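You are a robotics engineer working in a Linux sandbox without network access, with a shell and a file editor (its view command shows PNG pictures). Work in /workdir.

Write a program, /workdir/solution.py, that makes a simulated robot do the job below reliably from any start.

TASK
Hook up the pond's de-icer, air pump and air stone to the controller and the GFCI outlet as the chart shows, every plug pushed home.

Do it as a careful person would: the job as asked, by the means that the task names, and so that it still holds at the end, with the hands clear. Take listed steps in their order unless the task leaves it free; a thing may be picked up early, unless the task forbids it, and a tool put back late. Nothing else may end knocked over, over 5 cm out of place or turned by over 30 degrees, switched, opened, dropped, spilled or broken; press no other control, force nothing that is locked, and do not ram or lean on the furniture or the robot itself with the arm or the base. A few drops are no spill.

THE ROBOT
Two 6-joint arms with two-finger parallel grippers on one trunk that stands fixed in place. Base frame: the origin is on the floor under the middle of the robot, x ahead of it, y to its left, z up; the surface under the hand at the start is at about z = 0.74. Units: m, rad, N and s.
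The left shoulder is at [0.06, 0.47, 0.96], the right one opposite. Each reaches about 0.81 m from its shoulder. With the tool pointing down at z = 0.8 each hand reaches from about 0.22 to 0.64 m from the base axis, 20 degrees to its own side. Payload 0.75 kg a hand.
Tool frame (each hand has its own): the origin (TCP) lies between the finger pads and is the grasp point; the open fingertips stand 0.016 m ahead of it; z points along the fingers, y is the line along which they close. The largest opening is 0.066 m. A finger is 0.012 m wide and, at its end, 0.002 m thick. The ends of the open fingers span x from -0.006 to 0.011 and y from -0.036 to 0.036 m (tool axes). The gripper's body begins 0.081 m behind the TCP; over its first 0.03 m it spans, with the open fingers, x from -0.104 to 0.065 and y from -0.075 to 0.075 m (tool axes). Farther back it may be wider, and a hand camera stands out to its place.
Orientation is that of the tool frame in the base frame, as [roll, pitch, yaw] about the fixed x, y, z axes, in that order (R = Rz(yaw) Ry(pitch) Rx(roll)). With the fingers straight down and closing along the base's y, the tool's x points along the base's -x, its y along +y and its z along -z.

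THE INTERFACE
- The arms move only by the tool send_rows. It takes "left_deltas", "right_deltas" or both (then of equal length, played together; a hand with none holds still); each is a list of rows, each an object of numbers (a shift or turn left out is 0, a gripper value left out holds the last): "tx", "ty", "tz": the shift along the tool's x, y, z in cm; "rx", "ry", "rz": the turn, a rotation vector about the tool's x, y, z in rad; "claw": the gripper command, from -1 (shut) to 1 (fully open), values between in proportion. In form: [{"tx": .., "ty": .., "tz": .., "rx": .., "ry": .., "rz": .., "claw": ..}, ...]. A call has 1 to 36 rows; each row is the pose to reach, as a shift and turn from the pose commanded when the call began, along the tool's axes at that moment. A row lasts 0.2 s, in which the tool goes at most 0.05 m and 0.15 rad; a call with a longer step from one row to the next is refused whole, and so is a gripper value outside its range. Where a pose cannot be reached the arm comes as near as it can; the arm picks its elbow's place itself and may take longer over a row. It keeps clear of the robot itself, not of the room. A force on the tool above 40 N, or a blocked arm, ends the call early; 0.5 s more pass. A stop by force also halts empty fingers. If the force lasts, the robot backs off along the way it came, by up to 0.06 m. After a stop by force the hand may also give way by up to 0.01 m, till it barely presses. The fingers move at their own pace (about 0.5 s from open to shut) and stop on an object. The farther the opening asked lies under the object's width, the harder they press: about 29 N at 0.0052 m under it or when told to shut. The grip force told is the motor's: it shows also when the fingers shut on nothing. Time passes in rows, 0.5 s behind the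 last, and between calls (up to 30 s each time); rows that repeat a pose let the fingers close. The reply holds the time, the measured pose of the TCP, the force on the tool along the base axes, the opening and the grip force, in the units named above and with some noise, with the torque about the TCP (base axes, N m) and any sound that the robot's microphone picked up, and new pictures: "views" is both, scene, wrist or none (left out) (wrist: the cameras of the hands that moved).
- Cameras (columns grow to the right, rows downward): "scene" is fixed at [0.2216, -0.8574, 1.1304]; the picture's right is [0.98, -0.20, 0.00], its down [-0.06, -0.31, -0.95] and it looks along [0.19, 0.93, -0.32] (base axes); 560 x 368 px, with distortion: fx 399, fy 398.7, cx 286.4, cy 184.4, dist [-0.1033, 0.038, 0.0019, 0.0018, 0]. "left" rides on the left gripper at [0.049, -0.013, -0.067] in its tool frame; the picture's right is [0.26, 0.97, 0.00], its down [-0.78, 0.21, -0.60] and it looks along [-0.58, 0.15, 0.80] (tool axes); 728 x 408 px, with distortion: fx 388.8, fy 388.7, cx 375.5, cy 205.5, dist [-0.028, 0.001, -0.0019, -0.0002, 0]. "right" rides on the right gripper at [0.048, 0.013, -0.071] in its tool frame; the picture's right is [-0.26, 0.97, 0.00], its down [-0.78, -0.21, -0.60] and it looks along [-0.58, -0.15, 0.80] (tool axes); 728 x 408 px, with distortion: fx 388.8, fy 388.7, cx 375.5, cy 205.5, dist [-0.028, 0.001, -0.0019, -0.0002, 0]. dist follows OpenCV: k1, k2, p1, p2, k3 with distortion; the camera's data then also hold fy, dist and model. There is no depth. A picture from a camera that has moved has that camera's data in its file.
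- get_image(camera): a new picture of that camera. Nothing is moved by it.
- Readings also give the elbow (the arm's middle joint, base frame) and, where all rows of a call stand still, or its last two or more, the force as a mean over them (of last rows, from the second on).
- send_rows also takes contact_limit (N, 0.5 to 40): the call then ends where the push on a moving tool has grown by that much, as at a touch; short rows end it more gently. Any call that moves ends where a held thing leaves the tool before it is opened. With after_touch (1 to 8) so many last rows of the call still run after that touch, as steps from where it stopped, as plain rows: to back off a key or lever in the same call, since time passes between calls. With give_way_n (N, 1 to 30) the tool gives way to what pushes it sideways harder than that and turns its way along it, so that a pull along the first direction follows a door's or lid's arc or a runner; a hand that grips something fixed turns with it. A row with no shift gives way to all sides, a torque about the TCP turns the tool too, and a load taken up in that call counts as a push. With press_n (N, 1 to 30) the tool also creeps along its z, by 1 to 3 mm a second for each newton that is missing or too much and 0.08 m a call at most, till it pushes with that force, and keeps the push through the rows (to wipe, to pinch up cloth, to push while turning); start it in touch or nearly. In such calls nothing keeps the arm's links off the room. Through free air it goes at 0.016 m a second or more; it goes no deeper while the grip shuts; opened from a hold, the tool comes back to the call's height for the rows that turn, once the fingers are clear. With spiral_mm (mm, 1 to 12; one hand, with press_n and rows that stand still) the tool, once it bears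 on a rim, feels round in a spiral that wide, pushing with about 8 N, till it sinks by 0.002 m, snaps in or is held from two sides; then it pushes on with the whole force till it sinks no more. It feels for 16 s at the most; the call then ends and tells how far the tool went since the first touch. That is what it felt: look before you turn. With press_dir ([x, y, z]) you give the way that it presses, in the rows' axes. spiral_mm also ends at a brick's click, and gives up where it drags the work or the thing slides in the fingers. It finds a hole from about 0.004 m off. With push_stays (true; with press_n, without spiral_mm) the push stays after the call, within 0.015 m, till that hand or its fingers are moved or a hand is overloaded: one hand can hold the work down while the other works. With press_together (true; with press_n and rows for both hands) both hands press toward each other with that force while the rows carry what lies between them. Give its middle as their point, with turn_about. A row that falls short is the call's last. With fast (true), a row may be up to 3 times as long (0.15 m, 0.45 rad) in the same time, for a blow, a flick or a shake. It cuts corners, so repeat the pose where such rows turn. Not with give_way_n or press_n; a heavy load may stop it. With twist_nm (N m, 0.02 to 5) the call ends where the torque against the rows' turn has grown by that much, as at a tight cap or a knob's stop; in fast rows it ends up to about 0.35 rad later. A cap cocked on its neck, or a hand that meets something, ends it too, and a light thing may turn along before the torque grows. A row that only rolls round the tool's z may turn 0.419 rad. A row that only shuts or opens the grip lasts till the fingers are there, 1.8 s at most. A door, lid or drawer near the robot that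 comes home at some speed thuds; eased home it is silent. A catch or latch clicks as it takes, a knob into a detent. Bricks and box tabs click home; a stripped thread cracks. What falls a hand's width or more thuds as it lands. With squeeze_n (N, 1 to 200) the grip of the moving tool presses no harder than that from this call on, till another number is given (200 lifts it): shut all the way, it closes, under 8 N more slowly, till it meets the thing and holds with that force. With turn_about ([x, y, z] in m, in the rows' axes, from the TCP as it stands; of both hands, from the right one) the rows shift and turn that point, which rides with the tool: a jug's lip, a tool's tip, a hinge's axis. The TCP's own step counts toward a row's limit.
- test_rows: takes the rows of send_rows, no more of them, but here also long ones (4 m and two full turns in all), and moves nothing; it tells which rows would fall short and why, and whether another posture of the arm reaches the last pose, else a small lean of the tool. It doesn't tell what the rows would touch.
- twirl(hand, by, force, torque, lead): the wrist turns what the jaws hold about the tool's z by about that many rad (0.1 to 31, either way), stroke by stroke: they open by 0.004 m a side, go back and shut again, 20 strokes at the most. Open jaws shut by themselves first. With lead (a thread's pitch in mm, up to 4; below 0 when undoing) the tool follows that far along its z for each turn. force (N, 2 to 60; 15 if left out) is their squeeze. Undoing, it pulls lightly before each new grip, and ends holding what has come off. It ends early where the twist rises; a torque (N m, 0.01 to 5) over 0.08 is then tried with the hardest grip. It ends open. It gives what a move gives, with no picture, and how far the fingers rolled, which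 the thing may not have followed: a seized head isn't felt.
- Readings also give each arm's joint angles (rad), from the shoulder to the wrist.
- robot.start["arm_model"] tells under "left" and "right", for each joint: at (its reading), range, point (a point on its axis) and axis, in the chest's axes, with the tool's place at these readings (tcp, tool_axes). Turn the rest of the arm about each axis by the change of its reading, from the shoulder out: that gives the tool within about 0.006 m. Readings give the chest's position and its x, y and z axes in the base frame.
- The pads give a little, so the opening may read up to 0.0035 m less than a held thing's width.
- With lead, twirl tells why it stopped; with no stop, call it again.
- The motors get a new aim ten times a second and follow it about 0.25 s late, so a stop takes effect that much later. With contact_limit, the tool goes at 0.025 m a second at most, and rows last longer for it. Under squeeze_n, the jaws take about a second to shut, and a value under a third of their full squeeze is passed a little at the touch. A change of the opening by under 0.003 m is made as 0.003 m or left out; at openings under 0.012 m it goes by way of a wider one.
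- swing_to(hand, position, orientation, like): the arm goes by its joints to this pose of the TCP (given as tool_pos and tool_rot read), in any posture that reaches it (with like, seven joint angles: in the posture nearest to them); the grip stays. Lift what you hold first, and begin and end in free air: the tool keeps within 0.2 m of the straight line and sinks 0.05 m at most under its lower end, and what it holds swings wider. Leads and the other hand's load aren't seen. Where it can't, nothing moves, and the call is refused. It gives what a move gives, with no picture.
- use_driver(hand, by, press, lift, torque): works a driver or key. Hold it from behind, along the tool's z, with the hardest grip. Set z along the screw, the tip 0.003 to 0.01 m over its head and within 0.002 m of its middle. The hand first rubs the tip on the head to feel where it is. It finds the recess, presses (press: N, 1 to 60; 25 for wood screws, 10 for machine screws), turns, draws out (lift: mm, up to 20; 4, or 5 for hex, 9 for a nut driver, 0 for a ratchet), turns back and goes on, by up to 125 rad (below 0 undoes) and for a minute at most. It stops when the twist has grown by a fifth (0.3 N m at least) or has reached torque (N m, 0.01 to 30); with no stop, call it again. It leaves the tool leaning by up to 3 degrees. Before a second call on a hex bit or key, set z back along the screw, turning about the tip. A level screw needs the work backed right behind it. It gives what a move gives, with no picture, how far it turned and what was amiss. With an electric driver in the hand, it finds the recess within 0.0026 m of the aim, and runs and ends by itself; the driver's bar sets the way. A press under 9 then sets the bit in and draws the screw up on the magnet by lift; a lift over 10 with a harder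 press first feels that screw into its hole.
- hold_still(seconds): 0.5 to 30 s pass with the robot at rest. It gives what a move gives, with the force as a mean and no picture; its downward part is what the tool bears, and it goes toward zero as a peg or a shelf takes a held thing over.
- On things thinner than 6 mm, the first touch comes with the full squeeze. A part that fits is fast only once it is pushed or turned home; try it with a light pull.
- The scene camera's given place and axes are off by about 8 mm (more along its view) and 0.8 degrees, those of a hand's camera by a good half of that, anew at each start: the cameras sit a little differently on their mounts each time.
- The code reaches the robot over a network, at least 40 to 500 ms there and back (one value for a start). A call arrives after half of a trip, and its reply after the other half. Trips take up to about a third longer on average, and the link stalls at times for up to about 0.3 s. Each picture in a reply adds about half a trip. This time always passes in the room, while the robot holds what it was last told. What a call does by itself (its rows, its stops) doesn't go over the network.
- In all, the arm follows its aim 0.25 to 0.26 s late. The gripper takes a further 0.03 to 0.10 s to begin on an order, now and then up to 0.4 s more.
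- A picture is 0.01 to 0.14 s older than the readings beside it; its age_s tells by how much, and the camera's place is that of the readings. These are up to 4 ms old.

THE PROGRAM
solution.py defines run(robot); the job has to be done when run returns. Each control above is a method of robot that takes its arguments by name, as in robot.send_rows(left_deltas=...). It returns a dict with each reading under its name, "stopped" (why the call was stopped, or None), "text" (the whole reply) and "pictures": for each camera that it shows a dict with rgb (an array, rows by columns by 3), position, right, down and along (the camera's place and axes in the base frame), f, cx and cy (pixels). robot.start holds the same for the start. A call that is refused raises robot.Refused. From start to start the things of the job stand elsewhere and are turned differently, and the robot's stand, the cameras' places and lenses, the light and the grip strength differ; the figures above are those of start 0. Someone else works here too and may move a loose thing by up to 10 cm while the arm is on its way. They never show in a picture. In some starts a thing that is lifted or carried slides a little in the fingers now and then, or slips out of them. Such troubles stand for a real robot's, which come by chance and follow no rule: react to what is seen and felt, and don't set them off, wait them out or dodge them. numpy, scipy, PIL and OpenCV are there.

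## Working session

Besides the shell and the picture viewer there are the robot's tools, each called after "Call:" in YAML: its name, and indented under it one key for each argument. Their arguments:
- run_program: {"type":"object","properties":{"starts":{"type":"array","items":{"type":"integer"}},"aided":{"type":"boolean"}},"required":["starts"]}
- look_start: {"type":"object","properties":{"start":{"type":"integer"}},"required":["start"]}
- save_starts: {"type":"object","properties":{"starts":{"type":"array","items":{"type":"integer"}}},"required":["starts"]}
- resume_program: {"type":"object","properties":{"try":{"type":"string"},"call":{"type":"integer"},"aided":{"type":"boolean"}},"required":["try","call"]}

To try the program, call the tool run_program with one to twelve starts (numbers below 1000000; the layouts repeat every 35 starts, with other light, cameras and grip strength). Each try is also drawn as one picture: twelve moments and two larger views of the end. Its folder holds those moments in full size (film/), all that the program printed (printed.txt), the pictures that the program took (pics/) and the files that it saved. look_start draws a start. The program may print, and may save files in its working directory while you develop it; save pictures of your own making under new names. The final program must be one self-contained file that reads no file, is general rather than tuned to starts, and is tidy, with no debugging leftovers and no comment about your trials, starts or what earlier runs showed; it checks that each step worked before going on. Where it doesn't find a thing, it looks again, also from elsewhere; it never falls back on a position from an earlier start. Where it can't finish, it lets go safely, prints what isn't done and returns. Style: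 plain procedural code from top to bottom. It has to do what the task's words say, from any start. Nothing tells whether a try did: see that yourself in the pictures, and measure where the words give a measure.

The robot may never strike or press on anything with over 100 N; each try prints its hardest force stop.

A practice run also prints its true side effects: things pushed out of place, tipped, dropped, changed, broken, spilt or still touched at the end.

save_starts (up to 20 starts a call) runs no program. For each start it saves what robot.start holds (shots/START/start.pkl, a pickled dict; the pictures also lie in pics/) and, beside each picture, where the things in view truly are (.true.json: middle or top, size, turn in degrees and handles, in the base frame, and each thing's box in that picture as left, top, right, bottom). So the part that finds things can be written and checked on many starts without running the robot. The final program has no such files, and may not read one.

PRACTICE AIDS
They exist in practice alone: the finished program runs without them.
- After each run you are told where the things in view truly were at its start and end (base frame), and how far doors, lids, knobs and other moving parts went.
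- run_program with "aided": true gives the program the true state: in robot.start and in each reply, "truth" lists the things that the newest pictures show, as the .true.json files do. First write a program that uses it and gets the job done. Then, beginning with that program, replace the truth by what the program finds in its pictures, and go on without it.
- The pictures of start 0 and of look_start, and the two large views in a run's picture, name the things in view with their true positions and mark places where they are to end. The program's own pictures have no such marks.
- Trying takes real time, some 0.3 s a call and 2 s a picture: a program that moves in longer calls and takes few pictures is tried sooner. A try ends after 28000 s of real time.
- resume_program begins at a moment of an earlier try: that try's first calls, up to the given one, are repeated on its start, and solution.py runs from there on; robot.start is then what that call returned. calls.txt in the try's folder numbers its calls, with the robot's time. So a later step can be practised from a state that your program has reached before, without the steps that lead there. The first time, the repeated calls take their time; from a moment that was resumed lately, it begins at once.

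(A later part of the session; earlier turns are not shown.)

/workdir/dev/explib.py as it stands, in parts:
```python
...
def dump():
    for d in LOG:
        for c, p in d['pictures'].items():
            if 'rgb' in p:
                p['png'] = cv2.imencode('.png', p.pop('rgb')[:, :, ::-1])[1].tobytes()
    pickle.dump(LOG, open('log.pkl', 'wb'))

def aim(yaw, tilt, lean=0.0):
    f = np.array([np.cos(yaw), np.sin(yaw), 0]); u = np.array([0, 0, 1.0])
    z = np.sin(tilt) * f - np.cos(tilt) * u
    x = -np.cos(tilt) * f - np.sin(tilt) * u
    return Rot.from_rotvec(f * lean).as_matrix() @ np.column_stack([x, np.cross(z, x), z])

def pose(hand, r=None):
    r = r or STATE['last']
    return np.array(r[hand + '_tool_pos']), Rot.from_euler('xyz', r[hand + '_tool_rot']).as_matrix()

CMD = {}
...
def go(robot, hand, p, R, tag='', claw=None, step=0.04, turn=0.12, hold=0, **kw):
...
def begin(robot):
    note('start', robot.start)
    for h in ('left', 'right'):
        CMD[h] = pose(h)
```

Call:
run_program:
  starts: [0]
  aided: true

```text
start 0: the program ran to its end; ended at 120 s after 77 calls; force stops 0; side effects: none; picture: runs/003_start0/film.png
truly, at the start (base frame, m): red lead middle [0.404, 0.309, 0.744]; red plug middle [0.418, 0.525, 0.749], turned 0.0 degrees; red plug middle [0.416, 0.093, 0.749], turned 180.0 degrees; black lead middle [0.466, 0.3, 0.744]; black plug middle [0.478, 0.487, 0.752], turned -3.0 degrees; black plug middle [0.461, 0.117, 0.749], turned 177.0 degrees; blue hose middle [0.263, -0.134, 0.743]; blue plug middle [0.234, 0.035, 0.747], turned 13.0 degrees; blue plug middle [0.314, -0.299, 0.747], turned -167.0 degrees; yellow lead middle [0.48, -0.218, 0.743]; yellow plug middle [0.475, -0.054, 0.746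], turned 3.0 degrees; yellow plug middle [0.491, -0.383, 0.746], turned -177.0 degrees
truly, at the end (base frame, m): red lead middle [0.404, 0.309, 0.744]; red plug middle [0.418, 0.525, 0.749], turned 0.0 degrees; red plug middle [0.416, 0.093, 0.749], turned 180.0 degrees; black lead middle [0.466, 0.3, 0.744]; black plug middle [0.461, 0.117, 0.749], turned 177.0 degrees; blue hose middle [0.263, -0.134, 0.743]; blue plug middle [0.234, 0.035, 0.747], turned 13.0 degrees; blue plug middle [0.314, -0.299, 0.747], turned -167.0 degrees; yellow lead middle [0.48, -0.218, 0.743]; yellow plug middle [0.475, -0.054, 0.746], turned 3.0 degrees; yellow plug middle [0.491, -0.383, 0.746], turned -177.0 degrees; chart middle [0.77, 0.02, 0.873], turned -90.0 degrees
4] deg [  4.24 -12.    -3.92] F [1.8, 1.8, -2.1] w 0.0660 stop None
ax1 3          t=99.1 err mm [  20.9 -108.2    3.4] deg [  4.24 -12.    -3.92] F [2.2, 1.0, -2.0] w 0.0660 stop None
ax1 4          t=100.2 err mm [  19.2 -108.5    3.3] deg [  4.1  -11.76  -4.13] F [1.7, -1.0, -2.0] w 0.0660 stop None
ax1 6          t=101.2 err mm [  18.8 -109.8    4. ] deg [  4.1  -11.76  -4.13] F [-1.6, -2.4, -1.5] w 0.0660 stop None
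ax1 8          t=102.3 err mm [  19.1 -109.3    5.4] deg [  4.27 -12.    -4.06] F [-2.4, -2.3, -1.0] w 0.0660 stop None
ax1 7          t=103.3 err mm [  19.3 -108.     5.8] deg [  4.27 -12.11  -3.94] F [-1.5, -1.3, 0.4] w 0.0660 stop None
ax1 6          t=104.4 err mm [  19.8 -107.     5.9] deg [  4.21 -12.17  -4.08] F [0.6, 1.1, -0.5] w 0.0660 stop None
ax1 4          t=105.5 err mm [  20.  -104.7    6.2] deg [  4.36 -12.24  -3.93] F [1.5, 1.6, -0.9] w 0.0660 stop None
ax1 2          t=106.6 err mm [  20.1 -104.6    5.4] deg [  4.32 -12.06  -4.03] F [2.5, 3.6, -1.5] w 0.0660 stop None
ax1 0          t=107.6 err mm [  19.3 -105.1    3.6] deg [  4.1  -11.93  -4.01] F [3.4, 3.1, -2.4] w 0.0660 stop None
ax2 1          t=108.7 err mm [  19.8 -105.9    2.5] deg [  4.02 -11.86  -3.96] F [2.8, 3.4, -2.2] w 0.0660 stop None
ax2 2          t=109.8 err mm [  19.8 -106.2    1.5] deg [  4.01 -11.87  -4.07] F [2.9, 1.8, -2.9] w 0.0660 stop None
ax2 3          t=110.9 err mm [  19.6 -106.3    0.6] deg [  4.11 -11.76  -4.08] F [3.3, 3.6, -4.1] w 0.0660 stop None
ax2 4          t=111.9 err mm [  19.5 -106.2    0.7] deg [  4.21 -11.77  -4.02] F [3.1, 3.9, -2.7] w 0.0660 stop None
ax2 6          t=113.0 err mm [  18.9 -106.3    0.6] deg [  4.21 -11.76  -3.96] F [2.5, 3.6, -3.5] w 0.0660 stop None
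ax2 8          t=114.1 err mm [  18.8 -106.7    0.4] deg [  4.22 -11.65  -3.97] F [3.0, 3.0, -3.2] w 0.0660 stop None
ax2 7          t=115.1 err mm [  19.  -106.8    1.9] deg [  4.21 -11.76  -3.96] F [3.5, 3.1, -2.6] w 0.0660 stop None
ax2 6          t=116.2 err mm [  19.  -106.7    3.1] deg [  4.2  -11.88  -3.95] F [2.3, 2.9, -1.7] w 0.0660 stop None
ax2 4          t=117.3 err mm [  19.4 -106.7    5.5] deg [  4.19 -12.05  -3.95] F [1.2, 1.5, -1.5] w 0.0660 stop None
ax2 2          t=118.3 err mm [  19.9 -106.2    7.9] deg [  4.49 -12.3   -3.9 ] F [0.9, 0.5, 1.1] w 0.0660 stop None
ax2 0          t=119.4 err mm [  20.2 -105.8   10.1] deg [  4.52 -12.42  -3.98] F [-0.8, -0.5, 2.4] w 0.0660 stop None
dict_keys(['stopped', 'text', 'taken', 'truth', 'pictures']) taken
```

```bash
cd /workdir; ls runs/003_start0 runs/003_start0/pics | head -40; cat runs/003_start0/printed.txt | cut -c1-170 | head -100; head -5 runs/003_start0/calls.txt
```

```text
runs/003_start0:
calls.txt
film
film.png
log.pkl
pics
printed.txt
solution.py

runs/003_start0/pics:
000_left.json
000_left.png
000_right.json
000_right.png
000_scene.json
000_scene.png
002_left.json
002_left.png
003_left.json
003_left.png
005_left.json
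005_left.png
006_left.json
006_left.png
007_left.json
007_left.png
009_left.json
009_left.png
010_left.json
010_left.png
011_left.json
011_left.png
012_left.json
012_left.png
014_left.json
014_left.png
015_left.json
015_left.png
016_left.json
016_left.png
park           t=2.2 err mm [-1.3  1.2 -0.1] deg [ 0.09  0.29 -0.09] F [3.8, 2.1, 0.7] w 0.0660 stop None
time_s: 2.2
left_tool_pos: [0.3758, 0.1805, 0.9896]
left_tool_rot: [3.129, -0.012, 3.138]
left_force: [-0.5, 0.3, 0.0]
left_ft_torque: [-0.04, 0.01, 0.02]
left_grip_width: 0.066
left_grasp_force: 0.2
left_joint angles: [0.742, 0.262, 0.0, 1.461, 0.0, 1.436, 0.737]
left_elbow: [0.1602, 0.379, 1.2338]
right_tool_pos: [0.2987, -0.3488, 0.9999]
right_tool_rot: [3.14, -0.005, 3.14]
right_force: [3.8, 2.1, 0.7]
right_ft_torque: [-0.09, 0.13, 0.01]
right_grip_width: 0.066
right_grasp_force: 0.0
right_joint angles: [0.466, -0.276, 0.0, 2.066, 0.005, 1.356, 0.464]
right_elbow: [0.0379, -0.4812, 1.2651]
right joints allow a turn about the tool's z of: [2.618, -3.491]
chest position: [-0.0, 0.0, 0.9598]
chest axes: [[1.0, 0.0, 0.0], [0.0, 1.0, 0.0], [0.0, 0.0, 1.0]]
dict_keys(['stopped', 'text', 'time_s', 'left_tool_pos', 'left_tool_rot', 'left_force', 'left_ft_torque', 'left_grip_width', 'left_grasp_force', 'left_joint angles', 'lef
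claw1          t=4.5 err mm [3.6 1.6 0.8] deg [-0.08 -0.1  -0.13] F [2.4, -1.1, 0.8] w 0.0660 stop None
claw0          t=6.5 err mm [3.4 1.6 0.3] deg [-0.19 -0.1  -0.18] F [3.0, -2.3, 0.8] w 0.0330 stop None
claw-0.5       t=8.5 err mm [ 3.3  2.  -0.1] deg [-0.19 -0.21 -0.18] F [3.0, -2.1, 0.0] w 0.0171 stop None
claw-1         t=10.6 err mm [ 3.   2.2 -0.5] deg [-0.19 -0.21 -0.29] F [2.1, -2.5, -0.3] w 0.0000 stop None
deicer         t=12.4 err mm [ 4.5 -5.1  5.8] deg [-0.91 -0.62  0.06] F [0.0, -1.6, 1.8] w 0.0660 stop None
deicer         t=13.9 err mm [-2.9 -2.6  1.1] deg [-0.45  0.19 -0.12] F [-3.4, 1.2, 2.2] w 0.0660 stop None
deicer         t=15.5 err mm [  4.7 -15.1 -11.8] deg [ 0.75  4.53 10.58] F [4.4, -1.2, -2.8] w 0.0660 stop None
deicer         t=16.8 err mm [  4.5  34.9 -11.8] deg [ -1.36   9.6  -34.29] F [3.0, -1.0, -3.4] w 0.0660 stop None
gfci           t=19.4 err mm [-56.3  77.8   2.1] deg [ -1.26   9.59 -33.95] F [1.3, -0.7, -1.6] w 0.0660 stop None
gfci           t=20.8 err mm [-67.6  55.5   1.8] deg [ -1.5    9.12 -34.01] F [-2.1, 2.9, 0.1] w 0.0660 stop None
gfci           t=22.6 err mm [-43.4  50.5  -2.2] deg [ -1.19   9.08 -33.89] F [3.3, -1.5, -1.4] w 0.0660 stop None
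gfci           t=25.1 err mm [-61.3  74.   -1.5] deg [ -2.51  10.28 -48.91] F [3.1, -2.0, -2.3] w 0.0660 stop None
heater         t=27.1 err mm [-111.3  124.     8.5] deg [ -1.74  11.18 -48.64] F [-1.7, 0.8, -2.9] w 0.0660 stop None
heater         t=28.5 err mm [-128.9   94.6    9.4] deg [ -1.92  10.69 -48.84] F [-3.5, 2.6, 2.2] w 0.0660 stop None
heater         t=30.3 err mm [-96.7  88.2   9.5] deg [ -1.71  10.08 -48.84] F [-0.3, -0.3, 0.4] w 0.0660 stop None
heater         t=32.6 err mm [-124.7  114.8    7.5] deg [ -3.06  12.   -60.24] F [2.8, -2.8, -1.1] w 0.0660 stop None
power          t=34.4 err mm [-143.2  160.9   14.8] deg [ -2.38  12.25 -60.  ] F [-0.3, 0.6, -3.2] w 0.0660 stop None
power          t=35.9 err mm [-165.3  129.9   13.7] deg [ -2.45  11.84 -60.29] F [-3.0, 1.9, 0.8] w 0.0660 stop None
power          t=37.7 err mm [-131.   118.    10.5] deg [ -2.08  11.52 -60.32] F [-4.4, 2.1, 2.4] w 0.0660 stop None
power          t=40.2 err mm [-164.9  144.    14. ] deg [ -3.12  12.22 -65.62] F [2.2, -2.9, -2.5] w 0.0660 stop None
park           t=43.3 err mm [216.3  44.1 -19.3] deg [ -3.32  11.82 -65.27] F [-7.9, 1.6, -1.2] w 0.0660 stop None
claw1          t=46.1 err mm [-1.1 -3.6  1.2] deg [ 0.08  0.25 -0.28] F [-3.0, -3.8, 0.6] w 0.0660 stop None
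claw0          t=48.2 err mm [-0.4 -3.5  1.1] deg [ 0.08  0.19 -0.28] F [-1.9, -2.5, -0.9] w 0.0330 stop None
claw-0.5       t=50.2 err mm [ 0.3 -2.7  1.6] deg [ 0.19  0.08 -0.23] F [-2.9, -4.4, 0.2] w 0.0159 stop None
claw-1         t=52.2 err mm [ 0.4 -2.4  1.6] deg [ 0.19  0.08 -0.12] F [-0.2, -1.2, 1.3] w 0.0000 stop None
stone          t=54.0 err mm [2.7 4.2 7.4] deg [ 0.81 -0.39 -0.11] F [-0.1, 0.5, 1.7] w 0.0660 stop None
stone          t=55.5 err mm [-3.5 -0.1  3.5] deg [0.29 0.42 0.04] F [-3.9, -1.7, 1.6] w 0.0660 stop None
stone          t=57.4 err mm [-0.8 -0.1  2.4] deg [0.76 0.34 0.12] F [-2.4, -2.5, 2.3] w 0.0660 stop None
stone          t=60.1 err mm [ 0.4  7.5 -3.4] deg [ 0.29  0.11 -3.49] F [3.3, 1.8, -4.7] w 0.0660 stop None
air            t=61.5 err mm [  28.2 -142.    -4.7] deg [ 2.48 -9.13 21.29] F [2.1, 0.6, -2.8] w 0.0660 stop None
air            t=63.0 err mm [  18.1 -127.9   12.1] deg [  3.03 -10.09  21.71] F [-3.9, -1.6, 0.6] w 0.0660 stop None
air            t=64.9 err mm [  14.5 -131.2   11.7] deg [  2.95 -10.48  21.49] F [0.6, 0.0, 2.8] w 0.0660 stop None
air            t=66.8 err mm [  19.1 -102.     1.5] deg [  4.46 -11.57  -3.62] F [2.6, 2.2, -5.1] w 0.0660 stop None
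12v            t=68.7 err mm [  22.7 -103.5    4.5] deg [  4.73 -12.19  -3.5 ] F [-3.5, -1.7, 2.3] w 0.0660 stop None
12v            t=70.2 err mm [  23.9 -106.4   15.1] deg [  4.54 -12.01  -3.74] F [-3.0, -1.9, 1.2] w 0.0660 stop None
12v            t=72.0 err mm [  24.8 -106.2   14. ] deg [  4.83 -11.68  -3.5 ] F [-2.6, -4.2, 1.7] w 0.0660 stop None
12v            t=74.5 err mm [  21.5 -105.3    3.3] deg [  4.41 -11.84  -4.32] F [3.7, 1.5, -4.2] w 0.0660 stop None
pump           t=76.4 err mm [  28.5 -106.6   15.7] deg [  4.49 -12.32  -3.04] F [-2.6, -4.4, 1.5] w 0.0660 stop None
pump           t=77.8 err mm [  30.8 -111.1   24.4] deg [  4.39 -12.08  -4.2 ] F [-3.9, -3.5, 1.1] w 0.0660 stop None
pump           t=79.7 err mm [  29.4 -109.1   23. ] deg [  4.51 -11.58  -3.7 ] F [-3.2, -4.9, 2.3] w 0.0660 stop None
pump           t=82.2 err mm [  28.1 -106.8   10.2] deg [  4.09 -11.53  -4.47] F [4.3, 3.8, -3.4] w 0.0660 stop None
base           t=84.0 err mm [  20.5 -103.5    2.1] deg [  4.25 -11.92  -3.44] F [3.6, 2.3, -3.7] w 0.0660 stop None
ax0 1          t=85.0 err mm [  19.  -104.     1.8] deg [  4.23 -11.87  -3.73] F [2.9, 2.6, -2.1] w 0.0660 stop None
ax0 2          t=86.1 err mm [  18.2 -104.7    1.6] deg [  4.13 -11.86  -3.73] F [1.6, 1.1, -2.8] w 0.0660 stop None
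ax0 3          t=87.1 err mm [  17.6 -105.7    1.3] deg [  4.01 -11.68  -3.71] F [0.6, -0.1, -2.6] w 0.0660 stop None
ax0 4          t=88.2 err mm [  16.8 -105.7    1.6] deg [  4.01 -11.68  -3.71] F [0.9, 1.2, -2.6] w 0.0660 stop None
ax0 6          t=89.3 err mm [  15.6 -107.5    1.7] deg [  3.84 -11.61  -3.66] F [-1.3, -1.5, -2.7] w 0.0660 stop None
ax0 8          t=90.3 err mm [  15.3 -108.7    2.4] deg [  3.73 -11.6   -3.77] F [-0.7, -1.2, -2.7] w 0.0660 stop None
ax0 7          t=91.4 err mm [  16.6 -108.4    2.8] deg [  3.81 -11.73  -3.82] F [-1.9, -1.8, -1.6] w 0.0660 stop None
ax0 6          t=92.6 err mm [  17.8 -108.1    3.4] deg [  3.9  -11.73  -3.88] F [0.1, 0.6, -2.2] w 0.0660 stop None
ax0 4          t=93.7 err mm [  20.6 -108.3    3.9] deg [  4.17 -12.    -4.12] F [1.7, 2.0, -1.5] w 0.0660 stop None
ax0 2          t=94.8 err mm [  22.  -106.7    4.3] deg [  4.3  -12.07  -4.14] F [2.6, 2.8, -1.2] w 0.0660 stop None
ax0 0          t=95.8 err mm [  22.  -105.5    3.7] deg [  4.32 -12.06  -3.97] F [3.0, 2.3, -2.0] w 0.0660 stop None
ax1 1          t=96.9 err mm [  21.6 -106.3    3.7] deg [  4.33 -12.    -3.97] F [2.0, 2.7, -2.7] w 0.0660 stop None
ax1 2          t=98.0 err mm [  21.  -107.2    3.4] deg [  4.24 -12.    -3.92] F [1.8, 1.8, -2.1] w 0.0660 stop None
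ax1 3          t=99.1 err mm [  20.9 -108.2    3.4] deg [  4.24 -12.    -3.92] F [2.2, 1.0, -2.0] w 0.0660 stop None
ax1 4          t=100.2 err mm [  19.2 -108.5    3.3] deg [  4.1  -11.76  -4.13] F [1.7, -1.0, -2.0] w 0.0660 stop None
ax1 6          t=101.2 err mm [  18.8 -109.8    4. ] deg [  4.1  -11.76  -4.13] F [-1.6, -2.4, -1.5] w 0.0660 stop None
ax1 8          t=102.3 err mm [  19.1 -109.3    5.4] deg [  4.27 -12.    -4.06] F [-2.4, -2.3, -1.0] w 0.0660 stop None
ax1 7          t=103.3 err mm [  19.3 -108.     5.8] deg [  4.27 -12.11  -3.94] F [-1.5, -1.3, 0.4] w 0.0660 stop None
ax1 6          t=104.4 err mm [  19.8 -107.     5.9] deg [  4.21 -12.17  -4.08] F [0.6, 1.1, -0.5] w 0.0660 stop None
ax1 4          t=105.5 err mm [  20.  -104.7    6.2] deg [  4.36 -12.24  -3.93] F [1.5, 1.6, -0.9] w 0.0660 stop None
ax1 2          t=106.6 err mm [  20.1 -104.6    5.4] deg [  4.32 -12.06  -4.03] F [2.5, 3.6, -1.5] w 0.0660 stop None
ax1 0          t=107.6 err mm [  19.3 -105.1    3.6] deg [  4.1  -11.93  -4.01] F [3.4, 3.1, -2.4] w 0.0660 stop None
ax2 1          t=108.7 err mm [  19.8 -105.9    2.5] deg [  4.02 -11.86  -3.96] F [2.8, 3.4, -2.2] w 0.0660 stop None
ax2 2          t=109.8 err mm [  19.8 -106.2    1.5] deg [  4.01 -11.87  -4.07] F [2.9, 1.8, -2.9] w 0.0660 stop None
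ax2 3          t=110.9 err mm [  19.6 -106.3    0.6] deg [  4.11 -11.76  -4.08] F [3.3, 3.6, -4.1] w 0.0660 stop None
ax2 4          t=111.9 err mm [  19.5 -106.2    0.7] deg [  4.21 -11.77  -4.02] F [3.1, 3.9, -2.7] w 0.0660 stop None
ax2 6          t=113.0 err mm [  18.9 -106.3    0.6] deg [  4.21 -11.76  -3.96] F [2.5, 3.6, -3.5] w 0.0660 stop None
ax2 8          t=114.1 err mm [  18.8 -106.7    0.4] deg [  4.22 -11.65  -3.97] F [3.0, 3.0, -3.2] w 0.0660 stop None
ax2 7          t=115.1 err mm [  19.  -106.8    1.9] deg [  4.21 -11.76  -3.96] F [3.5, 3.1, -2.6] w 0.0660 stop None
ax2 6          t=116.2 err mm [  19.  -106.7    3.1] deg [  4.2  -11.88  -3.95] F [2.3, 2.9, -1.7] w 0.0660 stop None
ax2 4          t=117.3 err mm [  19.4 -106.7    5.5] deg [  4.19 -12.05  -3.95] F [1.2, 1.5, -1.5] w 0.0660 stop None
ax2 2          t=118.3 err mm [  19.9 -106.2    7.9] deg [  4.49 -12.3   -3.9 ] F [0.9, 0.5, 1.1] w 0.0660 stop None
ax2 0          t=119.4 err mm [  20.2 -105.8   10.1] deg [  4.52 -12.42  -3.98] F [-0.8, -0.5, 2.4] w 0.0660 stop None
dict_keys(['stopped', 'text', 'taken', 'truth', 'pictures']) taken
1 2.2 s send_rows
2 4.5 s send_rows
3 6.5 s send_rows
4 8.5 s send_rows
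5 10.6 s send_rows
```

```bash
cd /workdir; python3 - <<'E'
import pickle
L=pickle.load(open('runs/003_start0/log.pkl','rb'))
for i in (8,9,13,29,30,31):
    d=L[i]; print(i,d['tag'],[k for k in d if not k.startswith(('left_','right_'))]); print('\n'.join(l for l in d['text'].split('\n') if not any(k in l for k in('tool_','force:','torque','grip_w','chest','elbow:'))))
E
```

```text
8 deicer ['stopped', 'text', 'time_s', 'left hand out of reach, approached as far as the arm can', "left joints allow a turn about the tool's z of", 'chest position', 'chest axes', 'truth', 'pictures', 'tag', 'cmd', 'hand']
time_s: 15.5
left_joint angles: [0.293, 0.377, 0.0, 2.222, -0.757, 0.014, 0.801]
left hand out of reach, approached as far as the arm can: row 3 (row 3: the arm can't take that pose from this posture; short by 0.007 m and 0.087 rad)
right_joint angles: [0.464, -0.283, 0.0, 2.073, 0.005, 1.351, 0.464]
left joints allow a turn about the tool's z of: [5.411, -3.665]
9 deicer ['stopped', 'text', 'time_s', 'left hand out of reach, approached as far as the arm can', "left joints allow a turn about the tool's z of", 'chest position', 'chest axes', 'truth', 'pictures', 'tag', 'cmd', 'hand']
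time_s: 16.8
left_joint angles: [0.293, 0.377, 0.0, 2.224, -0.757, 0.014, 0.801]
left hand out of reach, approached as far as the arm can: row 1 (row 1: the arm can't take that pose from this posture; short by 0.008 m and 0.105 rad)
right_joint angles: [0.464, -0.283, 0.0, 2.073, 0.005, 1.351, 0.464]
left joints allow a turn about the tool's z of: [5.585, -3.491]
13 gfci ['stopped', 'text', 'time_s', 'left hand out of reach, approached as far as the arm can', "left joints allow a turn about the tool's z of", 'chest position', 'chest axes', 'truth', 'pictures', 'tag', 'cmd', 'hand']
time_s: 25.1
left_joint angles: [0.572, 0.309, 0.0, 2.288, 0.761, 0.019, -0.674]
left hand out of reach, approached as far as the arm can: row 6 (row 6: the arm can't take that pose from this posture; short by 0.009 m and 0.14 rad)
right_joint angles: [0.464, -0.284, 0.0, 2.075, 0.005, 1.351, 0.464]
left joints allow a turn about the tool's z of: [3.665, -3.491]
29 stone ['stopped', 'text', 'time_s', "right joints allow a turn about the tool's z of", 'chest position', 'chest axes', 'truth', 'pictures', 'tag', 'cmd', 'hand']
time_s: 57.4
left_joint angles: [0.161, 0.778, 0.0, 0.808, -0.031, 1.754, -0.988]
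right_joint angles: [0.744, 0.501, 0.0, 1.984, -1.175, 0.649, 2.065]
right joints allow a turn about the tool's z of: [0.873, -5.061]
30 stone ['stopped', 'text', 'time_s', 'right hand out of reach, approached as far as the arm can', "right joints allow a turn about the tool's z of", 'chest position', 'chest axes', 'truth', 'pictures', 'tag', 'cmd', 'hand']
time_s: 60.1
left_joint angles: [0.161, 0.778, 0.0, 0.808, -0.031, 1.754, -0.988]
right_joint angles: [0.415, 0.379, 0.0, 2.218, -2.869, 0.068, 2.904]
right hand out of reach, approached as far as the arm can: row 7 (row 7: joint 6 at its end (1 is at the shoulder); short by 0.004 m and 0.052 rad)
right joints allow a turn about the tool's z of: [0.175, -6.109]
31 air ['stopped', 'text', 'time_s', 'right hand out of reach, approached as far as the arm can', "right joints allow a turn about the tool's z of", 'chest position', 'chest axes', 'truth', 'pictures', 'tag', 'cmd', 'hand']
time_s: 61.5
left_joint angles: [0.161, 0.778, 0.0, 0.808, -0.031, 1.754, -0.988]
right_joint angles: [0.415, 0.377, 0.0, 2.218, -2.904, 0.056, 2.948]
right hand out of reach, approached as far as the arm can: row 1 (row 1: the arm can't take that pose from this posture; short by 0.035 m and 0.105 rad)
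right joints allow a turn about the tool's z of: [0.349, -6.109]
```

```bash
cd /workdir; cat > dev/view.py <<'E'
import pickle, cv2, numpy as np, sys
def load(run):
    L=pickle.load(open(f'/workdir/runs/{run}/log.pkl','rb'))
    for d in L:
        for c,p in d['pictures'].items():
            if 'png' in p: p['rgb']=cv2.imdecode(np.frombuffer(p['png'],np.uint8),1)[:,:,::-1].copy()
    return L
def sheet(ims,cols,out,scale=1):
    ims=[cv2.resize(i,None,fx=scale,fy=scale,interpolation=cv2.INTER_AREA if scale<1 else cv2.INTER_CUBIC) for i in ims]
    H=max(i.shape[0] for i in ims); W=max(i.shape[1] for i in ims)
    ims=[np.pad(i,((0,H-i.shape[0]),(0,W-i.shape[1]),(0,0))) for i in ims]
    while len(ims)%cols: ims.append(np.zeros_like(ims[0]))
    cv2.imwrite(out,np.vstack([np.hstack(ims[j:j+cols]) for j in range(0,len(ims),cols)]))
if __name__=='__main__':
    L=load(sys.argv[1]); ims=[]
    for i in map(int,sys.argv[4:]):
        for c,p in L[i]['pictures'].items():
            im=(p['rgb'][::-1,::-1,::-1] if c!='scene' else p['rgb'][:,:,::-1]).copy()
            cv2.putText(im,f"{i} {L[i]['tag']}",(5,18),0,.6,(0,255,255),1); ims.append(im)
    sheet(ims,int(sys.argv[2]),'/workdir/tmp/v.png',float(sys.argv[3]))
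E
python3 dev/view.py 003_start0 2 1 2 4 5 7 10 25 28 29
```

```text
(no output)
```

View /workdir/tmp/v.png

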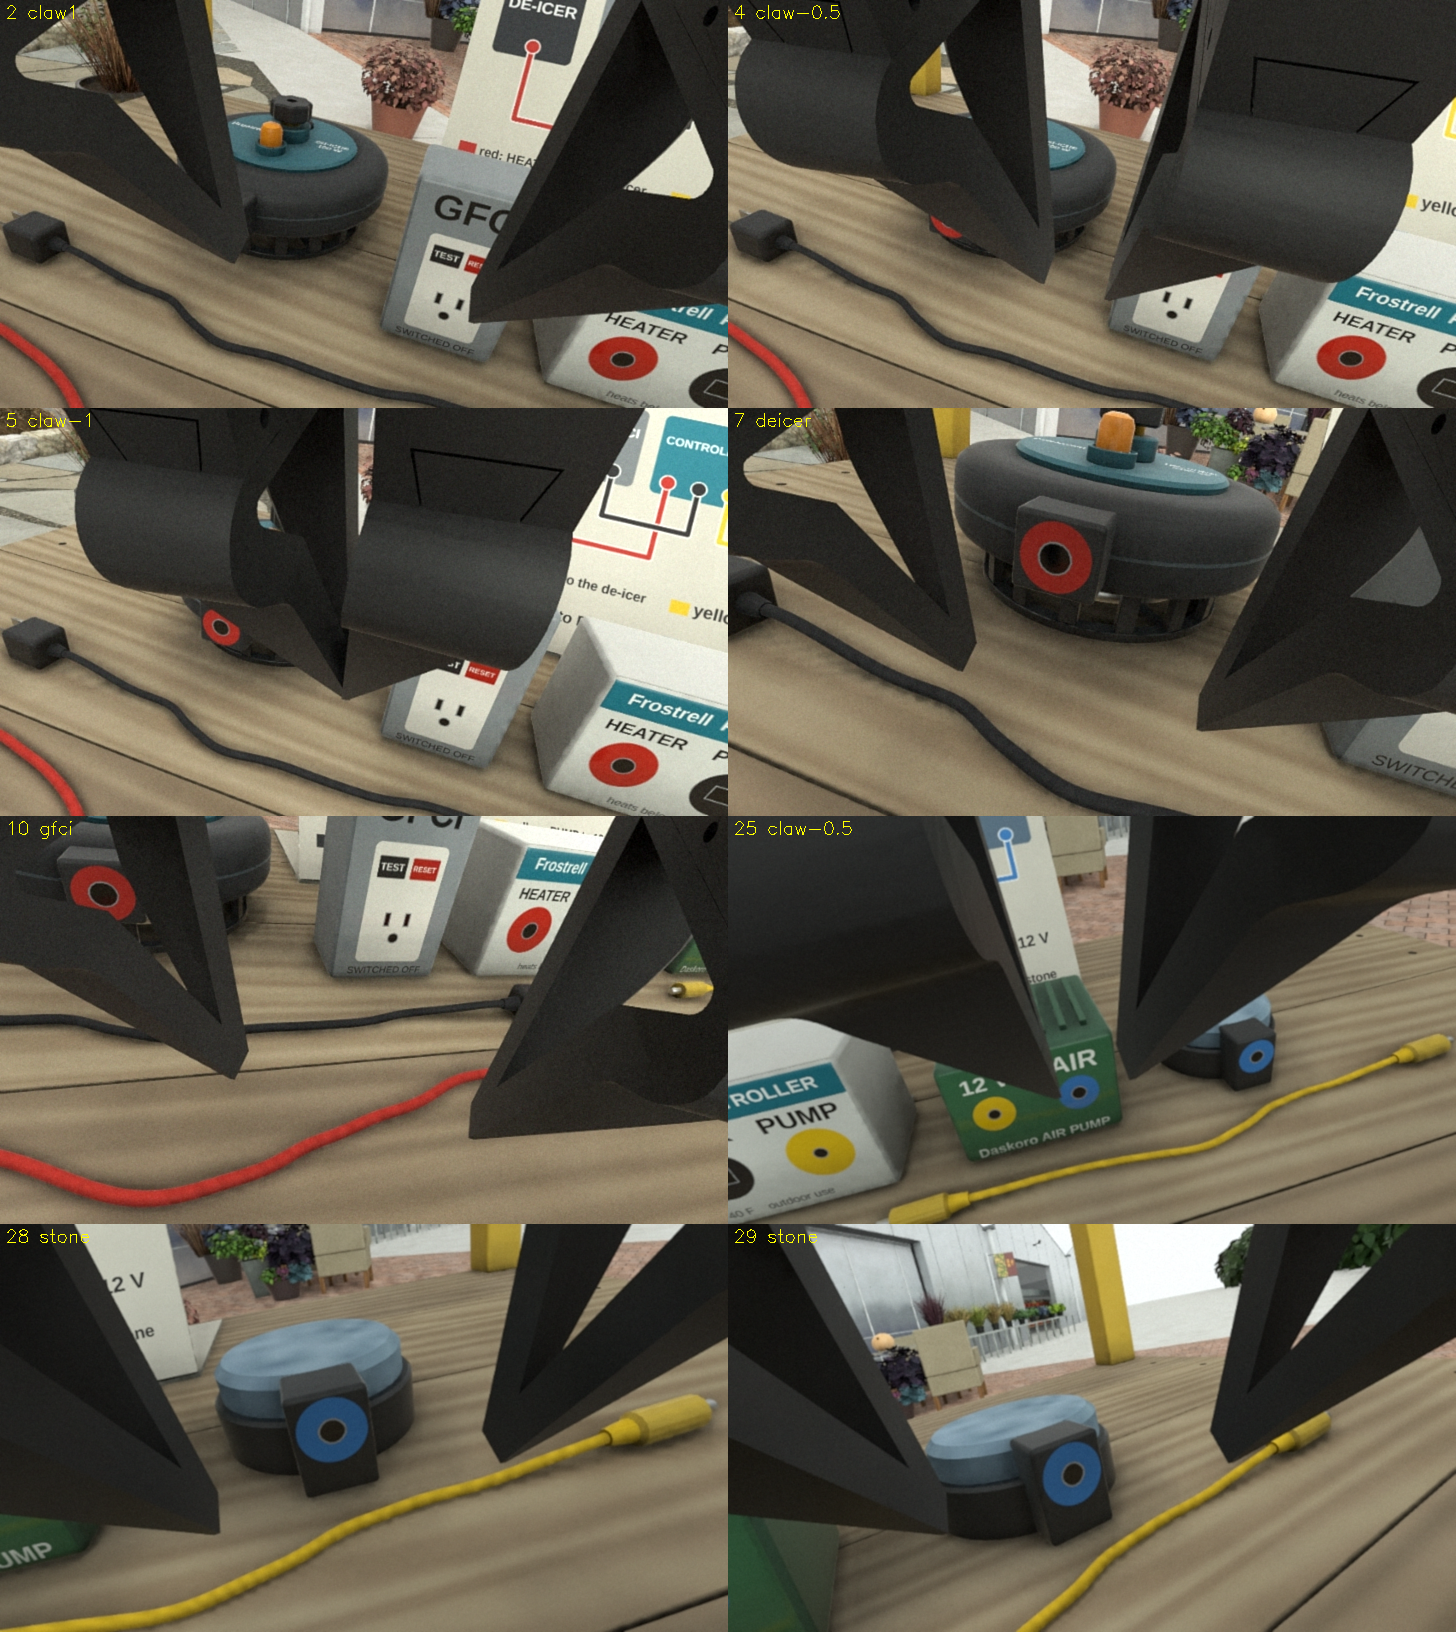

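```bash
cd /workdir; cat > tmp/fk.py <<'E'
import sys; sys.path.insert(0,'dev')
from view import *
from scipy.spatial.transform import Rotation as Rot
L=load('003_start0'); s=pickle.load(open('shots/0/start.pkl','rb'))
def fk(m,q):
    R=np.eye(3); t=np.zeros(3)
    for i in (0,1,3,4,5,6):
        a=np.array(m['axis'][i]); a/=np.linalg.norm(a); p=np.array(m['point'][i])
        Ri=Rot.from_rotvec(a*(q[i]-m['at'][i])).as_matrix()
        t=t+R@(p-Ri@p); R=R@Ri
    return R@np.array(m['tcp'])+t+[0,0,.96], R@np.array(m['tool_axes']).T
for h in ('left','right'):
    m=s['arm_model'][h]
    for d in L[1:45:4]:
        p,R=fk(m,d[h+'_joint angles'])
        Q=Rot.from_euler('xyz',d[h+'_tool_rot']).as_matrix()
        o=''
        if h in d['pictures']:
            c=d['pictures'][h]; o=(np.round(Q.T@(c['position']-d[h+'_tool_pos']),4),np.round(Q.T@c['along'],3),np.round(Q.T@c['right'],3))
        print(h,np.round((p-d[h+'_tool_pos'])*1e3,1),np.round(np.degrees(Rot.from_matrix(R@Q.T).as_rotvec()),2),o)
    q0=np.zeros(7)
    R=np.eye(3); t=np.zeros(3)
    for i in (0,1,3,4,5,6):
        a=np.array(m['axis'][i]); a/=np.linalg.norm(a); p=np.array(m['point'][i])
        print(i,np.round(R@p+t,4),np.round(R@a,4))
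        Ri=Rot.from_rotvec(a*(q0[i]-m['at'][i])).as_matrix()
        t=t+R@(p-Ri@p); R=R@Ri
    print(np.round(fk(m,q0)[0],4),np.round(fk(m,q0)[1],3))
for i in range(8):
    s=pickle.load(open(f'shots/{i}/start.pkl','rb'))
    for h in ('left','right'):
        c=s['pictures'][h];Q=Rot.from_euler('xyz',s[h+'_tool_rot']).as_matrix()
        print(i,h,c['f'],c['fy'],c['cx'],c['cy'],c['dist'],c['rgb'].shape,np.round(Q.T@(c['position']-s[h+'_tool_pos']),4),np.round(Q.T@c['along'],3))
E
python3 tmp/fk.py; python3 -c "import torch" ; python3 -c "import mujoco"; python3 -c "import matplotlib; print('mpl')"; python3 -c "import numba"; which gcc
```

```text
left [-0.1  0.1 -0.4] [-0.05  0.01 -0.04] 
left [0.2 0.1 0.1] [0.01 0.08 0.07] (array([ 0.0482, -0.0126, -0.0674]), array([-0.576,  0.152,  0.803]), array([0.256, 0.967, 0.   ]))
left [-0.6  0.3 -0.7] [ 0.06  0.04 -0.  ] (array([ 0.0486, -0.0127, -0.067 ]), array([-0.578,  0.153,  0.802]), array([0.256, 0.967, 0.   ]))
left [ 0.  -0.1  0.4] [-0.02 -0.06 -0.05] (array([ 0.0484, -0.0127, -0.0673]), array([-0.577,  0.152,  0.803]), array([0.256, 0.967, 0.001]))
left [ 0.  -0.   0.1] [-0.04  0.11  0.04] (array([ 0.0488, -0.0123, -0.0677]), array([-0.577,  0.152,  0.803]), array([0.256, 0.967, 0.   ]))
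left [ 0.1 -0.1  0.4] [-0.05 -0.    0.03] (array([ 0.0487, -0.0125, -0.0675]), array([-0.577,  0.152,  0.802]), array([0.256, 0.967, 0.   ]))
left [-0.2 -0.1 -0.3] [-0.07  0.11 -0.01] 
left [ 0.1 -0.5  0.3] [-0.1  -0.06 -0.01] 
left [-0.4 -0.3 -0.2] [-0.06  0.17 -0.  ] 
left [ 0.1 -0.4  0.8] [-0.03 -0.05 -0.02] 
left [0.1 0.  0.2] [ 0.02 -0.05 -0.03] 
0 [ 0.06   0.47  -0.048] [ 0.  0. -1.]
1 [0.06 0.47 0.  ] [-0.  1.  0.]
3 [0.1196 0.47   0.3   ] [-0.  1.  0.]
4 [0.1196 0.47   0.5   ] [ 0. -0. -1.]
5 [0.1196 0.47   0.6   ] [-0.  1. -0.]
6 [0.1196 0.4701 0.7048] [-1.e-04  0.e+00 -1.e+00]
[0.1196 0.4701 1.7597] [[ 1.     0.001 -0.001]
 [-0.001  1.    -0.   ]
 [ 0.001 -0.     1.   ]]
right [-0.2 -0.1  0. ] [0.05 0.01 0.1 ] 
right [-0.2  0.3 -0.3] [-0.08 -0.02  0.03] 
right [ 0.1 -0.1  0. ] [-0.05 -0.07 -0.08] 
right [ 0.1 -0.3 -0.1] [-0.08 -0.02 -0.01] 
right [ 0.2  0.3 -0.3] [ 0.07  0.04 -0.04] 
right [0.3 0.4 0.2] [ 0.07 -0.06  0.02] 
right [-0.2  0.5 -0.2] [-0.02  0.    0.04] (array([ 0.0487,  0.0119, -0.0709]), array([-0.577, -0.153,  0.802]), array([-0.256,  0.967,  0.001]))
right [-0.2  1.1  0.2] [0.06 0.01 0.14] (array([ 0.0483,  0.012 , -0.0708]), array([-0.576, -0.153,  0.803]), array([-0.256,  0.967,  0.001]))
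right [-0.1  0.4  0.4] [ 0.04 -0.02  0.03] (array([ 0.0486,  0.0117, -0.0709]), array([-0.577, -0.153,  0.803]), array([-0.256,  0.967,  0.001]))
right [-0.2  0.5  0.2] [ 0.01 -0.08  0.08] (array([ 0.0483,  0.0116, -0.0709]), array([-0.578, -0.153,  0.802]), array([-0.256,  0.967,  0.   ]))
right [-0.2  0.4  0.4] [ 0.08 -0.04  0.01] (array([ 0.0483,  0.0115, -0.0708]), array([-0.577, -0.154,  0.802]), array([-0.256,  0.967,  0.001]))
0 [ 0.06   -0.47   -0.0481] [0. 0. 1.]
1 [ 0.06 -0.47  0.  ] [-1.e-04  1.e+00  0.e+00]
3 [ 0.1195 -0.47    0.3   ] [-1.e-04  1.e+00  0.e+00]
4 [ 0.1196 -0.47    0.5   ] [-1.e-04 -0.e+00  1.e+00]
5 [ 0.1196 -0.47    0.6   ] [-1.e-04  1.e+00 -0.e+00]
6 [ 0.1195 -0.47    0.7047] [-1.e-04  1.e-04  1.e+00]
[ 0.1195 -0.47    1.7597] [[ 1.    -0.001 -0.001]
 [ 0.001  1.     0.   ]
 [ 0.001 -0.     1.   ]]
0 left 388.8 388.7 375.5 205.5 [-0.028   0.001  -0.0019 -0.0002  0.    ] (408, 728, 3) [ 0.0487 -0.0122 -0.0672] [-0.577  0.151  0.802]
0 right 388.8 388.7 375.5 205.5 [-0.028   0.001  -0.0019 -0.0002  0.    ] (408, 728, 3) [ 0.0487  0.0119 -0.0706] [-0.577 -0.153  0.803]
1 left 388.8 388.7 375.5 205.5 [-0.028   0.001  -0.0019 -0.0002  0.    ] (408, 728, 3) [ 0.0474 -0.0128 -0.071 ] [-0.577  0.154  0.803]
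1 right 388.8 388.7 375.5 205.5 [-0.028   0.001  -0.0019 -0.0002  0.    ] (408, 728, 3) [ 0.0489  0.0123 -0.0705] [-0.577 -0.152  0.802]
2 left 388.8 388.7 375.5 205.5 [-0.028   0.001  -0.0019 -0.0002  0.    ] (408, 728, 3) [ 0.0493 -0.0129 -0.0704] [-0.576  0.152  0.804]
2 right 388.8 388.7 375.5 205.5 [-0.028   0.001  -0.0019 -0.0002  0.    ] (408, 728, 3) [ 0.0483  0.0116 -0.0706] [-0.577 -0.152  0.803]
3 left 388.8 388.7 375.5 205.5 [-0.028   0.001  -0.0019 -0.0002  0.    ] (408, 728, 3) [ 0.0472 -0.0128 -0.0713] [-0.575  0.153  0.803]
3 right 388.8 388.7 375.5 205.5 [-0.028   0.001  -0.0019 -0.0002  0.    ] (408, 728, 3) [ 0.0491  0.0124 -0.0706] [-0.577 -0.152  0.803]
4 left 388.8 388.7 375.5 205.5 [-0.028   0.001  -0.0019 -0.0002  0.    ] (408, 728, 3) [ 0.048  -0.0133 -0.0711] [-0.577  0.153  0.803]
4 right 388.8 388.7 375.5 205.5 [-0.028   0.001  -0.0019 -0.0002  0.    ] (408, 728, 3) [ 0.0487  0.0134 -0.0705] [-0.576 -0.152  0.803]
5 left 388.8 388.7 375.5 205.5 [-0.028   0.001  -0.0019 -0.0002  0.    ] (408, 728, 3) [ 0.0477 -0.0131 -0.0713] [-0.579  0.153  0.801]
5 right 388.8 388.7 375.5 205.5 [-0.028   0.001  -0.0019 -0.0002  0.    ] (408, 728, 3) [ 0.049   0.0132 -0.0705] [-0.577 -0.153  0.802]
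6 left 388.8 388.7 375.5 205.5 [-0.028   0.001  -0.0019 -0.0002  0.    ] (408, 728, 3) [ 0.0485 -0.013  -0.0713] [-0.578  0.149  0.802]
6 right 388.8 388.7 375.5 205.5 [-0.028   0.001  -0.0019 -0.0002  0.    ] (408, 728, 3) [ 0.0474  0.013  -0.0704] [-0.577 -0.155  0.802]
7 left 388.8 388.7 375.5 205.5 [-0.028   0.001  -0.0019 -0.0002  0.    ] (408, 728, 3) [ 0.0477 -0.0127 -0.0713] [-0.576  0.152  0.803]
7 right 388.8 388.7 375.5 205.5 [-0.028   0.001  -0.0019 -0.0002  0.    ] (408, 728, 3) [ 0.0491  0.0129 -0.0702] [-0.577 -0.156  0.802]Traceback (most recent call last):
  File "<string>", line 1, in <module>
    import torch
ModuleNotFoundError: No module named 'torch'
Traceback (most recent call last):
  File "<string>", line 1, in <module>
    import matplotlib; print('mpl')
    ^^^^^^^^^^^^^^^^^
ModuleNotFoundError: No module named 'matplotlib'
Traceback (most recent call last):
  File "<string>", line 1, in <module>
    import numba
ModuleNotFoundError: No module named 'numba'
which: no gcc in (/usr/local/sbin:/usr/local/bin:/usr/sbin:/usr/bin:/sbin:/bin)
```

```bash
cd /workdir/dev; cat >> explib.py <<'E'

SIGN = {'left': -1.0, 'right': 1.0}
LO = np.array([-3.054, -1.815, 0.035, -3.054, -1.832, -3.054]); HI = np.array([3.054, 1.2217, 3.106, 3.054, 2.199, 3.054])
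def rz(a): return np.array([[np.cos(a), -np.sin(a), 0], [np.sin(a), np.cos(a), 0], [0, 0, 1]])
def ry(a): return np.array([[np.cos(a), 0, np.sin(a)], [0, 1, 0], [-np.sin(a), 0, np.cos(a)]])
def ik(hand, p, R):
    s = SIGN[hand]
    v = np.array(p) - 0.1997 * R[:, 2] - [0.06, -s * 0.47, 0.96]
    az = np.arctan2(v[1], v[0]); d = np.linalg.norm(v); L1 = np.hypot(0.0596, 0.3); L2 = 0.3
    if d > L1 + L2 - 1e-4: return None
    ph = np.arctan2(np.hypot(v[0], v[1]), v[2])
    a1 = ph - np.arccos((L1 * L1 + d * d - L2 * L2) / (2 * L1 * d)); a2 = ph + np.arccos((L2 * L2 + d * d - L1 * L1) / (2 * L2 * d))
    q2 = a1 - np.arctan2(0.0596, 0.3)
    M = (rz(az) @ ry(a2)).T @ R
    return np.array([s * az, q2, a2 - q2, s * np.arctan2(M[1, 2], M[0, 2]), np.arccos(np.clip(M[2, 2], -1, 1)), s * np.arctan2(M[2, 1], -M[2, 0])])
def good(q):
    return q is not None and (q > LO + 0.06).all() and (q < HI - 0.06).all() and q[4] > 0.35
def path_ok(hand, a, b):
    w = Rot.from_matrix(a[1].T @ b[1]).as_rotvec(); last = None
    for t in np.linspace(0, 1, 25):
        q = ik(hand, a[0] + t * (np.array(b[0]) - a[0]), a[1] @ Rot.from_rotvec(w * t).as_matrix())
        if not good(q) or (last is not None and np.abs(q - last).max() > 0.6): return False
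        last = q
    return True
E
cat > e2.py <<'E'

def run(robot):
    begin(robot)
    D = np.radians
    rng = np.random.default_rng(1)
    try:
        for hand in ('left', 'right'):
            s = -SIGN[hand]; other = 'right' if hand == 'left' else 'left'
            go(robot, other, (0.30, -s * 0.42, 1.0), aim(0, 0), 'park')
            for claw in (1, 0.5, 0, -0.3, -0.6, -1):
                go(robot, hand, (0.33, s * 0.25, 0.80), aim(0, 0), 'claw%s' % claw, claw=claw, hold=3, views='wrist')
            n = 0
            while n < 40:
                if n < 26:
                    p = np.array([rng.uniform(0.33, 0.46), s * rng.uniform(-0.08, 0.40), rng.uniform(0.80, 0.90)])
                    R = aim(D(rng.uniform(-35, 35)), D(rng.uniform(5, 35)), D(rng.uniform(-15, 15)))
                else:
                    p = np.array([rng.uniform(0.27, 0.42), s * rng.uniform(-0.05, 0.45), rng.uniform(0.82, 1.0)])
                    R = aim(D(rng.uniform(-100, 100)), D(rng.uniform(-15, 20)), D(rng.uniform(-10, 10)))
                if not path_ok(hand, CMD[hand], (p, R)): continue
                r = go(robot, hand, p, R, 'r%d' % n, claw=1, views='wrist'); n += 1
                if 'reach' in r['text']:
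                    print(r['text']); CMD[hand] = pose(hand)
    finally:
        dump()
E
cat explib.py e2.py > ../solution.py; cd ..; python3 - <<'E'
import sys; sys.path.insert(0,'dev')
from explib import *
from view import load
L=load('003_start0')
for d in L[1:45:8]:
    for h in ('left','right'):
        print(np.round(ik(h,*pose(h,d))-np.delete(d[h+'_joint angles'],2),3))
E
```

```text
[ 0.001  0.    -0.002 -0.001  0.001  0.002]
[ 0.001  0.     0.    -0.001 -0.001  0.004]
[-0.    -0.001 -0.001  0.063 -0.    -0.062]
[-0.    -0.     0.     0.001 -0.    -0.001]
[ 0.001  0.     0.001  0.018 -0.003 -0.018]
[ 0.001 -0.002  0.001 -0.002  0.     0.001]
[-0.    -0.001  0.001 -0.001 -0.002  0.001]
[-0.001 -0.001  0.001 -0.001 -0.001  0.002]
[-0.    -0.002  0.002 -0.001 -0.003  0.001]
[-0.     0.001 -0.    -0.001  0.001  0.002]
[-0.    -0.     0.001  0.001 -0.     0.001]
[-0.     0.001 -0.    -0.001  0.001  0.   ]
```

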